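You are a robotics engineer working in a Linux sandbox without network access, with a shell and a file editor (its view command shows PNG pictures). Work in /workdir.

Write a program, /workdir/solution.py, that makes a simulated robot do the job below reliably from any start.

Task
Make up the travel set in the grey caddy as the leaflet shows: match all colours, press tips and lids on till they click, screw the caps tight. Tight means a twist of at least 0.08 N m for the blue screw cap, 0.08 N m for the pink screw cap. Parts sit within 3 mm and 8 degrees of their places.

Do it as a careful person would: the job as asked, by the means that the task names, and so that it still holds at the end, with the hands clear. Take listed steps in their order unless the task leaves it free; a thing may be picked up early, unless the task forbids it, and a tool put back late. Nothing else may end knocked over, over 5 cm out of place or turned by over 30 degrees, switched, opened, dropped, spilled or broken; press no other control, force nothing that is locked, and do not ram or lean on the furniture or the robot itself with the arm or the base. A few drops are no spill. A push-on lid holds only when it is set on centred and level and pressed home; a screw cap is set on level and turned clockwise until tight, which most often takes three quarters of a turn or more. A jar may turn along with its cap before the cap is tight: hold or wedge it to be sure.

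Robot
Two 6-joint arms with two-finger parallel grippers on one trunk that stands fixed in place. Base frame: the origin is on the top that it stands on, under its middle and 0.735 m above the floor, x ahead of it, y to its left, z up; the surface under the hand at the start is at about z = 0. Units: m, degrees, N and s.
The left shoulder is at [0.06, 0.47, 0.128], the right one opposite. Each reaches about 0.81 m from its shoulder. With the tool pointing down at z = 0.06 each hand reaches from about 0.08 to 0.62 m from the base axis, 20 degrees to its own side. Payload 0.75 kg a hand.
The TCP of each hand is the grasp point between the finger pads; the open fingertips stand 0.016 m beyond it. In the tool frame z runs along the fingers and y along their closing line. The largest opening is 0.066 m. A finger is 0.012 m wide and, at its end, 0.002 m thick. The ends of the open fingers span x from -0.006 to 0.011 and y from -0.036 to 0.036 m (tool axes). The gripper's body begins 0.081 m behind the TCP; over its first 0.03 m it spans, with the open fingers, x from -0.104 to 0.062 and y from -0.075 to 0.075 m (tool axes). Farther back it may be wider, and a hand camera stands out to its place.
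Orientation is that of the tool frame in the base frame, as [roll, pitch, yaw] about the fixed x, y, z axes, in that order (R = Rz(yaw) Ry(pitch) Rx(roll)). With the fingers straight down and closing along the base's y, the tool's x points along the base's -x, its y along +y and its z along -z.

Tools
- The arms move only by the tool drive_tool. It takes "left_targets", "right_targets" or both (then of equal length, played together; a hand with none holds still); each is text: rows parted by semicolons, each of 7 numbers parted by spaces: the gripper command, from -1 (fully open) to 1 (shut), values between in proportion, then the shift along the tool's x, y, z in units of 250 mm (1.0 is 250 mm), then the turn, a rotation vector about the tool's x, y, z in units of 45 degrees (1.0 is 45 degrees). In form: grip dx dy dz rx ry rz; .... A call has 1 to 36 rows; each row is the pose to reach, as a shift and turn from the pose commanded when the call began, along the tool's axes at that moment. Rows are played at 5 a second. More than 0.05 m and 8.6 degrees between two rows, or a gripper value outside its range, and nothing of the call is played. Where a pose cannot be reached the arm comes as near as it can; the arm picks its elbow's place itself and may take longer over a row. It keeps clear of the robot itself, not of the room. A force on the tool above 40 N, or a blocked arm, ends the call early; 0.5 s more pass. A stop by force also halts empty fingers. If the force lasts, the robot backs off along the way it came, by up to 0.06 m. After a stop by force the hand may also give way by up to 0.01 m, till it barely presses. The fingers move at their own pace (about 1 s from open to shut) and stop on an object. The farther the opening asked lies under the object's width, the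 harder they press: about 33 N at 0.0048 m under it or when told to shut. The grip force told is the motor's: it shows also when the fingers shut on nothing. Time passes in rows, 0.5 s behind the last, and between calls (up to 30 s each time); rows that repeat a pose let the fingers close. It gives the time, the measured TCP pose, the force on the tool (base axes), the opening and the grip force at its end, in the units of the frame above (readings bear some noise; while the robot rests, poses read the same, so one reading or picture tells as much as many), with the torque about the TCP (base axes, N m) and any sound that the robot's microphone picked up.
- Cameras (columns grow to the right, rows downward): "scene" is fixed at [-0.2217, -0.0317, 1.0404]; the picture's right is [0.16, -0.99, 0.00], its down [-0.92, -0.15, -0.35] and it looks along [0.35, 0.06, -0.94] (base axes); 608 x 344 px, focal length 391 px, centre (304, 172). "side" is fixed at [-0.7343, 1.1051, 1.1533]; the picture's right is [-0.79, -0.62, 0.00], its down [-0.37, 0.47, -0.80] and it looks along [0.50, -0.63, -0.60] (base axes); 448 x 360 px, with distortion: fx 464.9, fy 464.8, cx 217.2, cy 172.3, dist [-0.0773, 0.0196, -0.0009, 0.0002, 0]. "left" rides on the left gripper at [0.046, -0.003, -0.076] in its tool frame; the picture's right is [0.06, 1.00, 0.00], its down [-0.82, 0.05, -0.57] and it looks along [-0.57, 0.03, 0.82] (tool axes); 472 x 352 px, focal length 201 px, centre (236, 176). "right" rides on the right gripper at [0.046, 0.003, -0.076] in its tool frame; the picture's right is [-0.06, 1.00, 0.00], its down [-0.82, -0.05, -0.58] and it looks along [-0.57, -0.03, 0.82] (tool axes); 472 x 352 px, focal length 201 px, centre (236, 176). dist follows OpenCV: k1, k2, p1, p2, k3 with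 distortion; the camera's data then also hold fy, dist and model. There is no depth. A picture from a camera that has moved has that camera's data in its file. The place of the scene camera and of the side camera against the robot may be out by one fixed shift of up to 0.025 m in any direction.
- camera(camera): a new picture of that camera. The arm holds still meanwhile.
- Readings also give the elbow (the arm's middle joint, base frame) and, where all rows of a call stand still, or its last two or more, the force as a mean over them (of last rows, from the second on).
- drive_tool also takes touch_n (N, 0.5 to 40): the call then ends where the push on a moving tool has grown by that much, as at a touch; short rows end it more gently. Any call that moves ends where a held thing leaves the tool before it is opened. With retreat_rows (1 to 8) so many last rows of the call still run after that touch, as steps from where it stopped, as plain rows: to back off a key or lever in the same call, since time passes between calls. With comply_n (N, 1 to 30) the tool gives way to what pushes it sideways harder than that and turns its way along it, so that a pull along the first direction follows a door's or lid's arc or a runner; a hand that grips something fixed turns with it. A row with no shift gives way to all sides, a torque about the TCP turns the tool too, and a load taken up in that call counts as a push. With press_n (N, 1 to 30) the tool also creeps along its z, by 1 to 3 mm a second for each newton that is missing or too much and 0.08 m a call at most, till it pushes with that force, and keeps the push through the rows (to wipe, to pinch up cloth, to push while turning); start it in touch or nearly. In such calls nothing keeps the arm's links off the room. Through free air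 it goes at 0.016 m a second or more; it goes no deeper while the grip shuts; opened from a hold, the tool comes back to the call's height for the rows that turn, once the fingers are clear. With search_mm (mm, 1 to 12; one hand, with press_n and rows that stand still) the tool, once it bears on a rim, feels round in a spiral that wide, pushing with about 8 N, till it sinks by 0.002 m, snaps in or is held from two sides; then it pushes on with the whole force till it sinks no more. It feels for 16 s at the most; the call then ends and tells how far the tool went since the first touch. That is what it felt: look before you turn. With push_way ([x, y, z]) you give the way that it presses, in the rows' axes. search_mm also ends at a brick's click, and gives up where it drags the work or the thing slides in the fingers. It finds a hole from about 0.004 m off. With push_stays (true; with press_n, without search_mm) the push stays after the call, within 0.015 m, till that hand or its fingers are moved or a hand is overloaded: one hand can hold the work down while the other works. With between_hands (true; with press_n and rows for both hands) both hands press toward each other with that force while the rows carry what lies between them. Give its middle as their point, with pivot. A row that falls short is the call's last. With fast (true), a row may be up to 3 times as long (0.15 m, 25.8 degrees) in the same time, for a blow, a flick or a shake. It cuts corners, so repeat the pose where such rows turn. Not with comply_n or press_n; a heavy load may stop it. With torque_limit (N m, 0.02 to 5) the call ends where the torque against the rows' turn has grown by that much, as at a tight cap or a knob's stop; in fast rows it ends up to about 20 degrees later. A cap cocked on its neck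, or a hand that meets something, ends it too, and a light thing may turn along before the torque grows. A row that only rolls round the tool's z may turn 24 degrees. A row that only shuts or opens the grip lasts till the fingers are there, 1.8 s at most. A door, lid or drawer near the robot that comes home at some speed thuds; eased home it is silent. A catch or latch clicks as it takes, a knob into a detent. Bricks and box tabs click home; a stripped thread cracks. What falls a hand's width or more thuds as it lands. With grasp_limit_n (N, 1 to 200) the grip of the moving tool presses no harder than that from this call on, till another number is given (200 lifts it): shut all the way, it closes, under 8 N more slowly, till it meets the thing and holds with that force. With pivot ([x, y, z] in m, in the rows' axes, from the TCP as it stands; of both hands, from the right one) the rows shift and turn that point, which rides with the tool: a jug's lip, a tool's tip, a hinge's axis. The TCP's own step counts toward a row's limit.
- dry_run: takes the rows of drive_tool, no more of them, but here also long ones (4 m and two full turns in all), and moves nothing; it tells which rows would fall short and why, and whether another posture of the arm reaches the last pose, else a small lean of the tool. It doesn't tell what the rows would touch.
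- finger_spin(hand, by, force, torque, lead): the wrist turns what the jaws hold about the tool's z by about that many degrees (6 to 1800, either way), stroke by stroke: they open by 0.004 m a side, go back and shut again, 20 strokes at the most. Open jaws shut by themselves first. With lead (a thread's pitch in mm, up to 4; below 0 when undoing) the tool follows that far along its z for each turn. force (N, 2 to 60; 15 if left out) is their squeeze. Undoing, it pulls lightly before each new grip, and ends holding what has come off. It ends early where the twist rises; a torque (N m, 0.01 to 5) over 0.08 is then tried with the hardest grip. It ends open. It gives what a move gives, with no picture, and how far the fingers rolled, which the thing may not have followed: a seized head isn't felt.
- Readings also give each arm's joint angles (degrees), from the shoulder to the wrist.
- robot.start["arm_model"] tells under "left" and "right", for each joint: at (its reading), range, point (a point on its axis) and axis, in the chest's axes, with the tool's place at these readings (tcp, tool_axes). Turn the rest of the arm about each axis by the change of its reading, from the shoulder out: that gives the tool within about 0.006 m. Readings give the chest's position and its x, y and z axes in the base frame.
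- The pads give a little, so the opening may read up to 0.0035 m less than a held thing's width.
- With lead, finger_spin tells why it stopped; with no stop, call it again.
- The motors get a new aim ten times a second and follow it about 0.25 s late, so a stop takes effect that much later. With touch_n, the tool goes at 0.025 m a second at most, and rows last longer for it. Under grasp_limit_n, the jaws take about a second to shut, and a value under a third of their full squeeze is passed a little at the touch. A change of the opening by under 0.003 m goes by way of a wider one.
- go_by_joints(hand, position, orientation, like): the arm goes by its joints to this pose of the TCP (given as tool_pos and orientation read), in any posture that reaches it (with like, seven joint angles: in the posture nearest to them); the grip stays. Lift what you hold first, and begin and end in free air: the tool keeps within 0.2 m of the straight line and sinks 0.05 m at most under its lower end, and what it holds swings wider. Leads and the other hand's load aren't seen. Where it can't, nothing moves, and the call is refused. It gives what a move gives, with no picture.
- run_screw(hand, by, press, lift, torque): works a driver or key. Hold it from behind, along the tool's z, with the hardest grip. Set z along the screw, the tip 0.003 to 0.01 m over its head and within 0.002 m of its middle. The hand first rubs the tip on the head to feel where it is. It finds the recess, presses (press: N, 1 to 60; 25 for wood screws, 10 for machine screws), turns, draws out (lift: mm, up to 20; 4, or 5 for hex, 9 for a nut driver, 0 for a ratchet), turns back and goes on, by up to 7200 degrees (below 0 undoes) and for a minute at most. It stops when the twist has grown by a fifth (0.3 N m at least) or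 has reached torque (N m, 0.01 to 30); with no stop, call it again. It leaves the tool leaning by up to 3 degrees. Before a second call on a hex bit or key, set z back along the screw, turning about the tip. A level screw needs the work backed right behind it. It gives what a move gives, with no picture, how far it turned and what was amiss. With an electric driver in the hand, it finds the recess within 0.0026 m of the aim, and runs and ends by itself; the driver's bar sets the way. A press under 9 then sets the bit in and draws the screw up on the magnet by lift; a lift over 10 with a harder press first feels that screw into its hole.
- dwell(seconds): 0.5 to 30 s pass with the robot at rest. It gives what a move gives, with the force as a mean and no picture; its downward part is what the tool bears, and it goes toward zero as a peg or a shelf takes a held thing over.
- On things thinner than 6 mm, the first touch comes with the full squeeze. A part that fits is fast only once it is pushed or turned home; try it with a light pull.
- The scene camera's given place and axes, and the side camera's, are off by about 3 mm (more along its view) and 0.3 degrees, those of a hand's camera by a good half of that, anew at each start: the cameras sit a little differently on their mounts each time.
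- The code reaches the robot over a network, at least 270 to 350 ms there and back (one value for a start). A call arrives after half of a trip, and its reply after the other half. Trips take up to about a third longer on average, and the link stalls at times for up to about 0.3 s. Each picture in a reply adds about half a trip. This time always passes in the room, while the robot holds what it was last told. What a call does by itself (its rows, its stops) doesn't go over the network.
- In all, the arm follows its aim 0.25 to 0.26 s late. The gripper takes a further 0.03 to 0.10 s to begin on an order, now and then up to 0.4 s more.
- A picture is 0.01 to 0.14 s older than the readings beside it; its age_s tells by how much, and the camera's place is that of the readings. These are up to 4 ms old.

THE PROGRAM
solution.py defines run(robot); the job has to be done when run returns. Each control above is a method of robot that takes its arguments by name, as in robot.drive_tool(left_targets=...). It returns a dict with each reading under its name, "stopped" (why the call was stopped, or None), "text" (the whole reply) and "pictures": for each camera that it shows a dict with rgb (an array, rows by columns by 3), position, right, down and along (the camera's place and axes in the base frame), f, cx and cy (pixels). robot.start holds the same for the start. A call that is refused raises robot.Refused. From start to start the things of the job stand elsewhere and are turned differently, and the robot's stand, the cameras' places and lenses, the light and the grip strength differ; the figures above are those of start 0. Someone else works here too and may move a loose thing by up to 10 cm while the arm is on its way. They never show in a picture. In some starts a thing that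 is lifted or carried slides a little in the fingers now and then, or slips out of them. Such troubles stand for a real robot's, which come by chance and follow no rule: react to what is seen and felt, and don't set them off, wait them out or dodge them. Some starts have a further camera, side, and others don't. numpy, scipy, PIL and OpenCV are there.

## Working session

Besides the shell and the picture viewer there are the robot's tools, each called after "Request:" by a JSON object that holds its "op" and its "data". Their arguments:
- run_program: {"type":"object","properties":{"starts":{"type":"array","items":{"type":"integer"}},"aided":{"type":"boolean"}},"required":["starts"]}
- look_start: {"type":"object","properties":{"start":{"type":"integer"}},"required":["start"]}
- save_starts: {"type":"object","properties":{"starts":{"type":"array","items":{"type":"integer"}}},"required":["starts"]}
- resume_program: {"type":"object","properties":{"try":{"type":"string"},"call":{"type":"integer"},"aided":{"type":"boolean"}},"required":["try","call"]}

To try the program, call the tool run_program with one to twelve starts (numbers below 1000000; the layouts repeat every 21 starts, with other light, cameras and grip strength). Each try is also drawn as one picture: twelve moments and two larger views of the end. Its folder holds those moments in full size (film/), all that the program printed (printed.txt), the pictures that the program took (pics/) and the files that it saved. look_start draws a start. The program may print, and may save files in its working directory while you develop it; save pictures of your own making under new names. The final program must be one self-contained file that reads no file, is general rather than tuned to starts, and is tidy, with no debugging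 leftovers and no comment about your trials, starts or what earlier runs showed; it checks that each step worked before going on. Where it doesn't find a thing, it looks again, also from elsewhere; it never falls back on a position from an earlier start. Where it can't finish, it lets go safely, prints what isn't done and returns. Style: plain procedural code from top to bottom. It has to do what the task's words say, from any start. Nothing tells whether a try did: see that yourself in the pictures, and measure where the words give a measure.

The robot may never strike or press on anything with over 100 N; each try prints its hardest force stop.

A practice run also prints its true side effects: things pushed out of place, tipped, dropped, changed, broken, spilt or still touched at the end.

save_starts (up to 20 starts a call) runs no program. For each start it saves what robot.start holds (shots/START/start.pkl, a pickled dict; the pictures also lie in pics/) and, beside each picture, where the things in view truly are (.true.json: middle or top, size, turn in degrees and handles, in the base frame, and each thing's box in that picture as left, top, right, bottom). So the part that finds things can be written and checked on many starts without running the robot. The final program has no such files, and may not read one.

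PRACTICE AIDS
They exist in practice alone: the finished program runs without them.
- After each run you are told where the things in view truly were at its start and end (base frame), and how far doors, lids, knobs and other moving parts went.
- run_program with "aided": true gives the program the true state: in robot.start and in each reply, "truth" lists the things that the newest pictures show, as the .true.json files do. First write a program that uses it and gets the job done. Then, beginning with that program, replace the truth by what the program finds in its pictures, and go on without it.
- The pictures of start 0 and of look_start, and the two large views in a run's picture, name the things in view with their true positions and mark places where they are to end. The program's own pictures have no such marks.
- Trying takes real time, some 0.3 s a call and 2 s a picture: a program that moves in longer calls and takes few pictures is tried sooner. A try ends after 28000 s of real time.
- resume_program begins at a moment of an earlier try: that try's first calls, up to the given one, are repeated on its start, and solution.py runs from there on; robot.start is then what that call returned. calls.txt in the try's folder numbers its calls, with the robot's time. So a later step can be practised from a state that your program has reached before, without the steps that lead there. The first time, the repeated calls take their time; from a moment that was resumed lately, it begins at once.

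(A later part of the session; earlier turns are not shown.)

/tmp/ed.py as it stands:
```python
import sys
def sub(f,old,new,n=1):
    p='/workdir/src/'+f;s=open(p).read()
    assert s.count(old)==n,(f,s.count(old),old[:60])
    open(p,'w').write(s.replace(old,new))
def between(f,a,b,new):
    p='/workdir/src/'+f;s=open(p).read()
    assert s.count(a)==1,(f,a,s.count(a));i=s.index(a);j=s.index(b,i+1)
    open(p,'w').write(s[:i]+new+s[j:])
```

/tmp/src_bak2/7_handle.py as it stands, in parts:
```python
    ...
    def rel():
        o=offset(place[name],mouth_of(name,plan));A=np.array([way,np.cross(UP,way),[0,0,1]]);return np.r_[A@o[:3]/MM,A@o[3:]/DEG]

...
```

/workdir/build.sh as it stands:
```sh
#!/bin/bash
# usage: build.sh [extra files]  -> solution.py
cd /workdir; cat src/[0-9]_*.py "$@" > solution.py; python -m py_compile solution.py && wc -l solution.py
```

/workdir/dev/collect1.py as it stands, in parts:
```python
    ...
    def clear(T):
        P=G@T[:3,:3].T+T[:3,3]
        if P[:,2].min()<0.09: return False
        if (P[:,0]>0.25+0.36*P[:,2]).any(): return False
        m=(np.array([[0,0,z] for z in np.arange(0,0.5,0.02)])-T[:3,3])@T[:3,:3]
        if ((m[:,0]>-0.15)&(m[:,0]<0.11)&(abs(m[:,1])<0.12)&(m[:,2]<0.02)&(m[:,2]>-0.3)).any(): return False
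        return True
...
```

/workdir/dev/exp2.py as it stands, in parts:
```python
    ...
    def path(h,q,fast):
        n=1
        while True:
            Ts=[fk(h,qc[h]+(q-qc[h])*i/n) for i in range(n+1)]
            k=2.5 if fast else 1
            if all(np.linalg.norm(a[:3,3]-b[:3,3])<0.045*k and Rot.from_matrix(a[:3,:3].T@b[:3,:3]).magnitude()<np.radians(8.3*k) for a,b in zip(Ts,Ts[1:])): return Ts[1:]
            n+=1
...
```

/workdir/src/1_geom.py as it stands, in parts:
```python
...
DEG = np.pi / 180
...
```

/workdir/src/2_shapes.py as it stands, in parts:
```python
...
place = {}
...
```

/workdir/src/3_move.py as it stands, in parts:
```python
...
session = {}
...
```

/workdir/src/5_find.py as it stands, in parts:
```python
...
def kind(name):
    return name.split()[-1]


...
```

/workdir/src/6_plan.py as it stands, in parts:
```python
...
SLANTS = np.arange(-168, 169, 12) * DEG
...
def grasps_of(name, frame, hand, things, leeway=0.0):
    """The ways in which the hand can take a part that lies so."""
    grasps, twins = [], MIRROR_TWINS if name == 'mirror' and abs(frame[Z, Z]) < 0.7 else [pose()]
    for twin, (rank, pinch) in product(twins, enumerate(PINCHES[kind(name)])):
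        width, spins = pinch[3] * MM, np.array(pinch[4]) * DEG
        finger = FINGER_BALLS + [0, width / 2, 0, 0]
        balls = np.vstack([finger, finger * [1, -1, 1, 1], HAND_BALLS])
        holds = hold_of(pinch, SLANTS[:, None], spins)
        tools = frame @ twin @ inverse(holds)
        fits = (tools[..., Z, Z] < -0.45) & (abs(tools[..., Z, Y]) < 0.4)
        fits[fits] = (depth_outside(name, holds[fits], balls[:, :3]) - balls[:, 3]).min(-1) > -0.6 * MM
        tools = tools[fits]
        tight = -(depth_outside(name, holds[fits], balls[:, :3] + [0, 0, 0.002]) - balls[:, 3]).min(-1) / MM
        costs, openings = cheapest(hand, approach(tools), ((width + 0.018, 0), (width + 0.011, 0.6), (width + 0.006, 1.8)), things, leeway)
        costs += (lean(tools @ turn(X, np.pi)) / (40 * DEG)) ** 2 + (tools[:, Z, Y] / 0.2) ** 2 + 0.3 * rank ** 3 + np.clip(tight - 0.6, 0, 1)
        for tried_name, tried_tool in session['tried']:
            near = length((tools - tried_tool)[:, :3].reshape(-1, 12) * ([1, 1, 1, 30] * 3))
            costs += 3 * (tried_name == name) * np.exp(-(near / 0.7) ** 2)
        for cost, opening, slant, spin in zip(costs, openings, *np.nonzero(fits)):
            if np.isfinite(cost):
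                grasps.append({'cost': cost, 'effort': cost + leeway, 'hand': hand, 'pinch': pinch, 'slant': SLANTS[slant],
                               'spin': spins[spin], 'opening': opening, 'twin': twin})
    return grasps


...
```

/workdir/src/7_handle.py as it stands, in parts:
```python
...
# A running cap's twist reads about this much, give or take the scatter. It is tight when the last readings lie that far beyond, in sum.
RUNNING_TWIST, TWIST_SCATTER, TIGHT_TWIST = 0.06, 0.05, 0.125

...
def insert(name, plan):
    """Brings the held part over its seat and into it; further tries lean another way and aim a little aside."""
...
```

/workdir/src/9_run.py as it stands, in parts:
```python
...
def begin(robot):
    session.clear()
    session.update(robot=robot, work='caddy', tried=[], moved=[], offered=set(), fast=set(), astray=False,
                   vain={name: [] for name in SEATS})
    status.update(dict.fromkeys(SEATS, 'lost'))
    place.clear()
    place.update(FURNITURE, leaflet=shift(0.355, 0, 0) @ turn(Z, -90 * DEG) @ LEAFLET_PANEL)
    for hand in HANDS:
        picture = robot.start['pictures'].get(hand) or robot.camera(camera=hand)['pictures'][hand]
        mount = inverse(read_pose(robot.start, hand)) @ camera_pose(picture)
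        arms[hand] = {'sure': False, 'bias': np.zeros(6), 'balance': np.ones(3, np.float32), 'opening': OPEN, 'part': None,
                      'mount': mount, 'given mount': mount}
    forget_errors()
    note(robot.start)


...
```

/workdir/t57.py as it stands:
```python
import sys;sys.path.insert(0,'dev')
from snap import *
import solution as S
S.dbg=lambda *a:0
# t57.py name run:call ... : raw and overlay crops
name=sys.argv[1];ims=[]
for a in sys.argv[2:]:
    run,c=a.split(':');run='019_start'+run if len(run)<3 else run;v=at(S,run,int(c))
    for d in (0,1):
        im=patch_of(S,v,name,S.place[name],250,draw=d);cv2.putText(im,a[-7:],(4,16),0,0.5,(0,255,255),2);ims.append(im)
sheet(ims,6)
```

```bash
cd /workdir; awk -F'[][ ]' '$2>=255 && $2<=275' runs/036_start147/dbg.txt | cut -c1-150; for k in 144 145 146 147 148 149 150 151 152 153 154 155; do echo "$k: $(grep -B14 "  tight" runs/036_start$k/dbg.txt | grep "twist\|tight" | awk '/twist/{printf "%s ",$(NF-2)} /tight/{printf "| "}')"; done
```

```text
[255 374]   twist -139.29 [-0.4 0.3 -2.1] 0.08 6.00 21.50
[256 376]   twist -163.19 [-0.3 0.3 -2.3] 0.07 5.20 21.50
[257 378]   twist 173.30 [-0.1 0.2 -2.6] 0.07 6.50 21.50
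[258 379]   twist 149.50 [0.1 -0.2 -2.7] 0.08 6.60 21.50
[262 387]     trim [-0.9 1.3 2.4] [-0.2 -0.1 -0.1]
[263 388]     trim [-0.6 0.4 0.6] [-0.2 -0.1 -0.2]
[264 389]     squeeze 200 21.10 0.40
[264 389]   gripped 21.10
[264 389]   hold [-0.0 -0.0 -0.5 0.0 0.2 0.2]
[265 391]   twist 74.49 [0.1 -0.3 -0.3] 0.09 3.60 21.10
[266 393]   twist 50.80 [-0.3 -0.5 -0.5] 0.07 4.70 21.10
[267 394]   twist 27.10 [-0.4 0.2 -0.7] 0.03 1.90 21.10
[268 396]   twist 3.30 [-0.7 0.3 -1.0] 0.11 2.90 21.10
[269 397]   twist -20.30 [0.1 1.1 -1.1] 0.36 1.90 21.10
[270 399]   twist -43.30 [0.6 1.6 -1.2] 0.36 3.80 21.10
[274 403]   caddy 1 0.16 37.91 [-1.3 1.9 -2.0 -0.3 0.0 -1.8]
[274 403]   caddy 4 0.15 37.91 [-1.3 1.9 -2.0 -0.3 0.0 -1.8]
[274 403]   caddy 4 0.16 40.22 [1.3 0.2 -0.5 0.2 -0.1 -0.4]
[274 403]   caddy 4 0.15 34.34 [-6.0 3.6 1.5 0.5 -0.6 -3.0]
[274 403]   caddy 4 0.68 156.17 [-8.7 6.7 -0.4 -0.1 -0.7 -11.4]
[274 403]   caddy 4 0.16 41.65 [-0.4 -1.3 4.5 2.5 -0.9 -2.1]
[274 403]   host blue bottle 0.82 17.40 [-0.0 -0.1 -0.0 0.1 0.1 -0.2]
[274 403]   in seat blue cap 0.58 37.77 free 54.42 [-1.0 2.1 0.6 12.1 7.0 -0.4] [0.4 -0.2 -0.5 -0.0 0.6 0.0]
[274 403]   tight True -0.00
[274 403] ==  pink cap loose
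[274 403] PLAN pink cap cost=0.11 effort=0.11 hand=left slant=0.00 spin=0.79 opening=0.04 release=0.03 turn=0.52 (0 21 8 23) from [228.9 382.2 15.4] 0
[274 403] SHOVE None
144: 0.04 0.03 0.04 0.14 0.15 0.19 | 0.06 0.08 0.07 0.11 0.16 0.23 | 
145: 0.07 -0.00 0.06 0.18 0.18 | 0.02 0.05 0.08 0.05 0.01 0.15 0.18 | 
146: 0.05 0.04 0.05 0.08 0.34 0.39 | 0.02 0.05 0.05 0.16 0.28 | 
147: 0.09 0.07 0.03 0.11 0.36 0.36 | 0.09 0.05 0.05 0.13 0.23 0.42 | 
148: 0.03 0.04 0.02 0.13 0.20 0.22 | 0.08 0.05 0.04 0.18 0.17 | 
149: 0.07 0.08 0.05 0.16 0.18 0.31 | 0.11 0.06 0.07 0.06 0.07 0.13 0.31 | 
150: 0.04 0.03 0.07 0.19 0.22 | 0.03 0.12 0.06 0.05 0.04 0.17 0.22 | 
151: 0.08 0.06 0.07 0.13 0.19 0.27 | 0.07 0.03 0.04 0.13 0.18 0.30 | 
152: 0.05 0.05 0.05 0.08 0.03 0.12 0.32 | 0.02 0.10 0.09 0.17 0.21 | 
153: 0.00 0.07 0.09 0.10 0.20 0.18 | 0.05 0.03 0.03 0.12 0.22 | 
154: 0.02 0.05 0.04 0.07 0.03 0.20 0.17 | 0.03 0.03 0.05 0.13 0.41 | 
155: 0.08 0.06 0.02 0.15 0.20 | 0.05 0.07 0.02 0.14 0.21 | 
```

```bash
cd /workdir; grep -n "TROUBLE\|PLAN case" runs/036_start153/dbg.txt | cut -c1-200; a=$(grep "PLAN case" runs/036_start153/dbg.txt | sed -n 2p | awk -F'[][ ]' '{print $2}'); awk -F'[][ ]' "\$2>=$a && \$2<=$a+62" runs/036_start153/dbg.txt | grep -v "  caddy\|SHOVE None\|trim" | cut -c1-150
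```

```text
405:[369 592] PLAN case cost=1.12 effort=0.92 hand=right slant=0.42 spin=2.62 opening=0.04 release=0.03 turn=0.00 (18 14 2.50 24) from [124.7 -304.9 14.3] 7.20
414:[379 607] TROUBLE case the case is not where it was
419:[386 616] PLAN case cost=2.66 effort=0.18 hand=right slant=-0.42 spin=0.79 opening=0.04 release=0.03 turn=0.00 stop=[320.0 -320.0 0.0 0.0] (18 14 2.50 24) from [125.0 -304.7 14.3] 7.10
438:[409 662] PLAN case cost=0.13 effort=0.09 hand=right slant=0.21 spin=2.36 opening=0.04 release=0.03 turn=0.00 (18 14 2.50 24) from [320.0 -319.9 8.7] 0.33
515:[482 771] TROUBLE case the case does not go in
524:[495 792] PLAN case cost=0.54 effort=0.50 hand=right slant=0.21 spin=2.62 opening=0.04 release=0.03 turn=0.00 (-18 14 2.50 24) from [315.6 -324.7 7.4] 1.19
[386 616]   hunt case [123.4 -304.8 12.3] ([125.0 -304.7 14.3] 0.81 0.93 263.85 2)
[386 616] ==  case loose
[386 616] PLAN case cost=2.66 effort=0.18 hand=right slant=-0.42 spin=0.79 opening=0.04 release=0.03 turn=0.00 stop=[320.0 -320.0 0.0 0.0] (18 14 2.50
[388 634]   review case 0.96 234.04 [-0.4 -0.4 -0.5]
[390 636]   loose case 0.92 243.51 [-0.2 -0.1 0.2 0.3 -0.3 0.1] tilt 7.41
[392 638]   loose case 0.89 451.74 [-0.0 -0.0 0.0 -0.3 -0.1 0.0] tilt 7.09
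[395 641]   loose case 0.86 634.87 [0.0 -0.0 -0.1 0.1 0.1 0.1] tilt 7.22
[396 643]     squeeze 200 22.80 0.60
[396 643]   gripped 22.80
[396 643]   hold [-0.6 0.0 1.8 -0.1 0.2 0.2]
[397 643]   held case 0.79 171.00 [0.4 0.4 -0.0 -0.0 0.0 0.2]
[400 648]   held case 0.60 132.00 [0.2 0.6 0.1 -0.0 -0.0 -0.1]
[402 652]   down [0.3 0.8 19.7 0.2 0.0 0.0] 1.00
[403 654]   down [0.9 0.5 8.2 -0.0 -0.0 0.1] 0.80
[404 656]   down [-0.1 -0.1 3.0 -0.2 -0.1 -0.3] 0.70
[405 657]   down [0.4 0.1 0.6 -0.2 -0.2 -0.3] 2.80
[409 662]   review case 0.96 231.00 [-0.1 0.1 0.2]
[409 662] ==  case loose
[409 662] PLAN case cost=0.13 effort=0.09 hand=right slant=0.21 spin=2.36 opening=0.04 release=0.03 turn=0.00 (18 14 2.50 24) from [320.0 -319.9 8.7] 
[411 665]   review case 0.91 218.41 [-0.2 0.3 -1.3]
[413 668]   loose case 0.94 165.18 [0.0 0.0 0.3 0.2 -0.5 -0.1] tilt 0.30
[415 670]   loose case 0.89 312.64 [-0.1 -0.1 0.1 0.1 0.2 0.3] tilt 0.58
[417 672]   loose case 0.82 429.10 [-0.2 0.0 -0.1 0.2 0.2 0.2] tilt 0.86
[418 674]     squeeze 200 22.80 7.90
[418 674]   gripped 22.80
[418 674]   hold [0.7 -0.0 -0.8 0.0 -0.3 0.2]
[419 674]   held case 0.55 70.17 [-0.3 0.2 0.0 0.0 -0.1 -0.1]
[422 680]   held case 0.53 66.00 [0.0 0.2 0.0 0.0 -0.1 0.1]
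[422 680]   SLID 0.59 78.90 [0.8 0.2 -0.6 -0.4 -0.2 -2.8]
[422 680]   way [0.7 0.7 0.0] [0.1 1.0 -0.0]
[425 685]   held case 0.53 70.29 [0.0 0.1 0.0 -0.0 0.2 -0.3]
[429 690]   hover [-2.5 -0.6 7.4 -0.0 7.1 0.4]
[430 692]   dip [-2.4 -1.2 -0.0 -0.1 7.1 -0.3] 0.30
[431 694]   dip [-2.2 -1.0 -0.4 0.0 7.1 -0.3] 2.90
[432 696]   slide [2.7 -1.9 0.2 -0.3 6.6 0.1] 0.40
[433 698]   straight [5.7 -2.5 -1.6 -0.2 -0.7 -0.4] 1.00
[434 699]   sink [5.7 -2.1 -1.5 -0.1 -1.0 -0.2] 4.20
[437 702]   held case 0.51 66.00 [0.1 0.1 0.0 0.0 0.1 -0.2]
[441 708]   hover [-2.7 0.3 7.2 -0.1 7.2 0.2]
[442 710]   dip [-1.4 1.2 -0.5 -0.0 6.7 -0.2] 3.10
[443 712]   slide [7.6 6.1 -1.1 0.6 5.9 -0.1] -1.10
[444 714]   straight [11.0 6.6 -0.1 0.2 -1.3 0.5] 3.00
[445 715]   sink [8.4 4.8 -1.0 -0.1 -0.6 0.4] 4.60
[448 718]   held case 0.56 74.80 [0.0 0.0 0.0 0.0 -0.1 0.0]
```

```bash
cd /workdir; export OMP_NUM_THREADS=1 OPENBLAS_NUM_THREADS=1; awk -F'[][ ]' '$2>=369 && $2<=380' runs/036_start153/dbg.txt | grep -v "SHOVE None" | cut -c1-150;  awk -F'[][ ]' '$2>=420 && $2<=520' runs/036_start153/dbg.txt | grep "caddy\|held\|sink\|slide\|SLID" | cut -c1-130; python t57.py case 036_start153:417 036_start153:419 036_start153:425 036_start153:437 036_start153:448 036_start153:379
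```

```text
[369 592]   caddy 1 0.85 214.65 [0.0 0.3 -0.2 -0.0 0.1 -0.0]
[369 592]   host pink bottle 0.94 18.74 [-0.1 -0.0 -0.0 -0.2 -0.0 -0.3]
[369 592]   in seat pink cap 0.57 37.13 free 55.82 [-1.4 2.3 0.9 12.6 8.8 -1.3] [0.3 -0.1 -0.5 0.3 0.2 -0.0]
[369 592]   tight True -0.00
[369 592] CHECKPOINT blue cap call 369
[369 592] ==  case loose
[369 592] PLAN case cost=1.12 effort=0.92 hand=right slant=0.42 spin=2.62 opening=0.04 release=0.03 turn=0.00 (18 14 2.50 24) from [124.7 -304.9 14.3]
[372 599]   review case 0.90 207.33 [-0.2 0.2 -1.5]
[374 601]   loose case 0.89 187.33 [-1.8 -0.0 -0.9 0.3 1.2 0.5] tilt 7.40
[376 604]   loose case 0.84 350.26 [0.5 -0.0 0.5 0.0 -0.2 0.0] tilt 7.40
[377 606]     trim [-1.0 -1.3 0.2] [0.2 -0.1 0.1]
[378 607]     trim [-0.1 -0.4 -0.2] [-0.5 0.1 -0.0]
[379 607]   MOVED 24.64 70.75
[379 607]   loose case 0.35 70.75 [9.4 1.4 8.6 -4.2 -3.1 -1.7] tilt 3.87
[379 607] TROUBLE case the case is not where it was
[380 610] ==  case lost
[422 680]   held case 0.53 66.00 [0.0 0.2 0.0 0.0 -0.1 0.1]
[422 680]   SLID 0.59 78.90 [0.8 0.2 -0.6 -0.4 -0.2 -2.8]
[422 680]   caddy 0 0.92 234.24 [-0.3 -0.4 0.5 -0.0 0.1 -0.1]
[425 685]   held case 0.53 70.29 [0.0 0.1 0.0 -0.0 0.2 -0.3]
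[425 685]   caddy 0 0.86 189.81 [-0.2 0.1 1.3 0.3 -0.1 0.0]
[432 696]   slide [2.7 -1.9 0.2 -0.3 6.6 0.1] 0.40
[434 699]   sink [5.7 -2.1 -1.5 -0.1 -1.0 -0.2] 4.20
[437 702]   held case 0.51 66.00 [0.1 0.1 0.0 0.0 0.1 -0.2]
[437 702]   caddy 0 0.85 192.76 [0.5 0.5 1.3 0.4 -0.2 -0.4]
[443 712]   slide [7.6 6.1 -1.1 0.6 5.9 -0.1] -1.10
[445 715]   sink [8.4 4.8 -1.0 -0.1 -0.6 0.4] 4.60
[448 718]   held case 0.56 74.80 [0.0 0.0 0.0 0.0 -0.1 0.0]
[448 718]   caddy 0 0.91 205.92 [-0.1 -0.2 1.0 0.3 -0.2 0.1]
[452 725]   slide [-1.5 -0.4 -1.6 -0.5 6.9 0.3] 2.50
[454 729]   sink [3.8 -2.6 -1.7 -0.2 -0.8 -0.2] 8.00
[457 732]   held case 0.53 68.61 [-0.2 0.0 -0.0 0.0 -0.1 0.2]
[457 732]   caddy 0 0.88 190.03 [0.1 0.9 0.9 0.3 -0.2 -0.3]
[460 737]   slide [6.2 2.8 -0.6 0.2 6.4 0.2] 1.20
[462 741]   sink [6.0 0.5 -1.3 -0.3 -0.6 0.3] 6.20
[465 744]   held case 0.61 77.79 [-0.1 0.0 0.0 -0.0 0.2 -0.3]
[465 744]   caddy 0 0.88 193.04 [0.3 -0.0 0.8 0.2 -0.2 0.1]
[468 750]   slide [1.7 -0.6 -0.5 -0.5 6.6 0.4] 2.30
[470 754]   sink [3.8 -1.1 -1.5 -0.3 -0.6 0.2] 7.50
[473 756]   held case 0.49 61.30 [-0.1 0.2 0.0 0.0 0.1 -0.2]
[473 756]   caddy 0 0.82 151.30 [1.1 3.0 1.1 0.4 -0.5 -0.9]
[479 766]   slide [8.4 5.6 -1.0 0.5 5.6 -0.1] -0.10
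[481 770]   sink [6.3 4.2 -0.9 -0.2 -0.8 0.1] 5.50
[485 778]   held case 0.47 61.30 [-0.0 0.0 0.0 -0.0 0.0 -0.2]
[505 804]   held case 0.62 156.00 [0.3 0.2 0.1 0.0 0.0 0.2]
[508 812]   held case 0.51 129.00 [0.9 -0.1 -0.3 0.1 0.0 0.6]
[508 812]   caddy 0 0.67 98.94 [-0.2 -0.2 0.4 0.0 0.3 0.2]
[511 816]   held case 0.61 153.00 [0.9 0.1 -0.2 0.1 0.1 0.5]
[511 816]   caddy 0 0.85 96.89 [-0.3 -0.3 1.4 -0.2 0.4 -0.2]
[519 828]   slide [0.7 -0.7 -2.7 0.2 6.5 -0.6] 7.50
```

View /workdir/v/a.png

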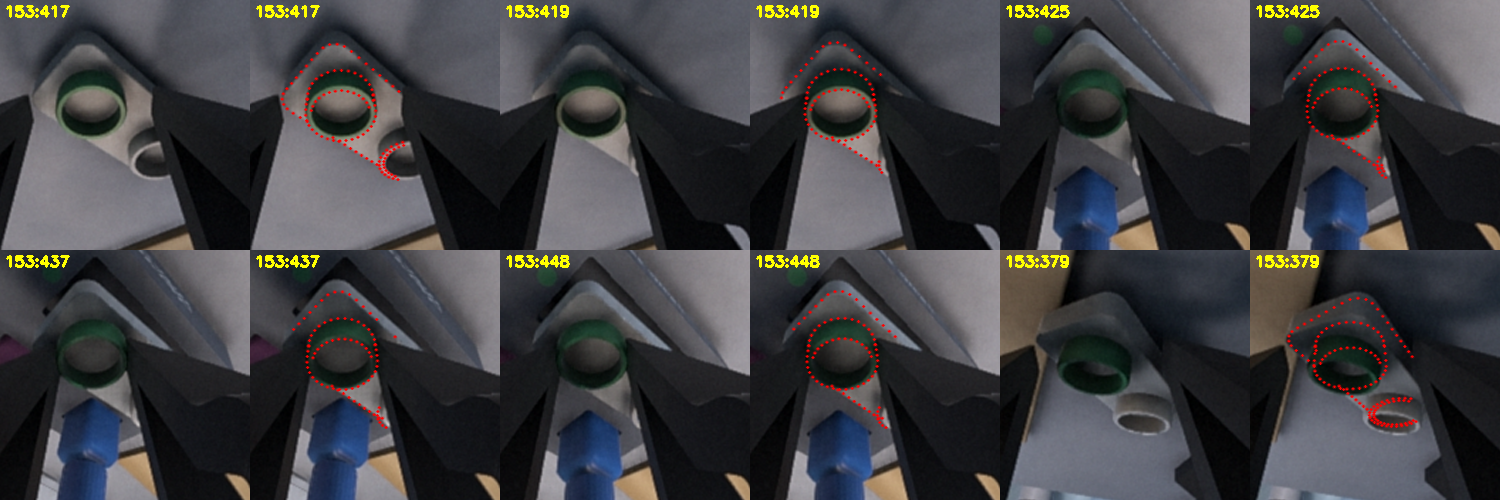

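```bash
cd /workdir; cat > /tmp/e5.py <<'EOF'
import sys;sys.path.insert(0,'/tmp')
from ed import *
sub('6_plan.py','''        for tried_name, tried_tool in session['tried']:
            near =''','''        # Taken aslant, a tip may meet the pads only with its pointed end and be squeezed out.
        costs += (kind(name) == 'tip') * (abs(abs(SLANTS[np.nonzero(fits)[0]]) - 60 * DEG) < 20 * DEG)
        for tried_name, tried_tool in session['tried']:
            near =''')
EOF
python /tmp/e5.py; ./build.sh dev/rec.py dev/aid.py; ls -d runs/0[123][0-9]_* | wc -l; grep -h "TROUBLE.*\(left the tool\|slipped out\)" runs/0[123][0-9]_*/dbg.txt | sed 's/.*TROUBLE //; s/ the .*//' | sort | uniq -c; grep -H "TROUBLE \(case\|mirror\).*\(left the tool\|slipped out\)" runs/0[123][0-9]_*/dbg.txt | cut -c1-60
```

```text
2529 solution.py
121
      5 applicator
      3 blue bottle
      4 blue cap
      8 blue tip
      2 case
      2 green lid
      1 mirror
      5 pink bottle
      2 pink cap
      2 pink tip
runs/023_start14/dbg.txt:[396 624] TROUBLE case the case has
runs/023_start17/dbg.txt:[411 625] TROUBLE case the right ar
runs/025_start45/dbg.txt:[149 238] TROUBLE mirror the right 
```

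```bash
cd /workdir; cat > /tmp/e6.py <<'EOF'
import sys;sys.path.insert(0,'/tmp')
from ed import *
sub('7_handle.py','0.06, 0.05, 0.125','0.06, 0.05, 0.15')
sub('9_run.py','''    place.clear()
''','''    place.clear()
    # Till the leaflet is found, the arms keep out of the far side of the table, where it faces the robot.
''')
EOF
python /tmp/e6.py; cat > mkfinal.sh <<'EOF'
#!/bin/bash
cd /workdir; cat src/[0-9]_*.py | grep -v '^ *dbg\(_truth\|_checkpoint\)\?(.*)$' > ${1:-solution.py}; python -m py_compile ${1:-solution.py} && wc -l ${1:-solution.py}; grep -n "dbg\|rel(" ${1:-solution.py}
EOF
chmod +x mkfinal.sh; ./mkfinal.sh /tmp/final.py; python -m pyflakes /tmp/final.py 2>&1 | head; python - <<'EOF'
import ast,re,collections
s=open('/tmp/final.py').read();t=ast.parse(s)
names=collections.Counter(n.id for n in ast.walk(t) if isinstance(n,ast.Name) and isinstance(n.ctx,ast.Load))
for n in t.body:
    if isinstance(n,ast.FunctionDef):
        if not names[n.name]: print('unused function',n.name)
        st={x.id for x in ast.walk(n) if isinstance(x,ast.Name) and isinstance(x.ctx,ast.Store)}|{a.arg for a in n.args.args}
        ld={x.id for x in ast.walk(n) if isinstance(x,ast.Name) and isinstance(x.ctx,ast.Load)}
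        if st-ld-{'_'}: print(n.name,'unused',st-ld)
    elif isinstance(n,ast.Assign):
        for x in ast.walk(n.targets[0]):
            if isinstance(x,ast.Name) and not names[x.id]: print('unused const',x.id)
print(max(map(len,s.split('\n'))),sum(len(l)>140 for l in s.split('\n')),sum(len(l)>120 for l in s.split('\n')))
EOF
```

```text
2413 /tmp/final.py
python3.13: No module named pyflakes
unused function run
159 9 111
```

```bash
cd /workdir; ./build.sh dev/rec.py dev/aid.py; cp -r src /tmp/src_bak13
```

```text
2530 solution.py
```

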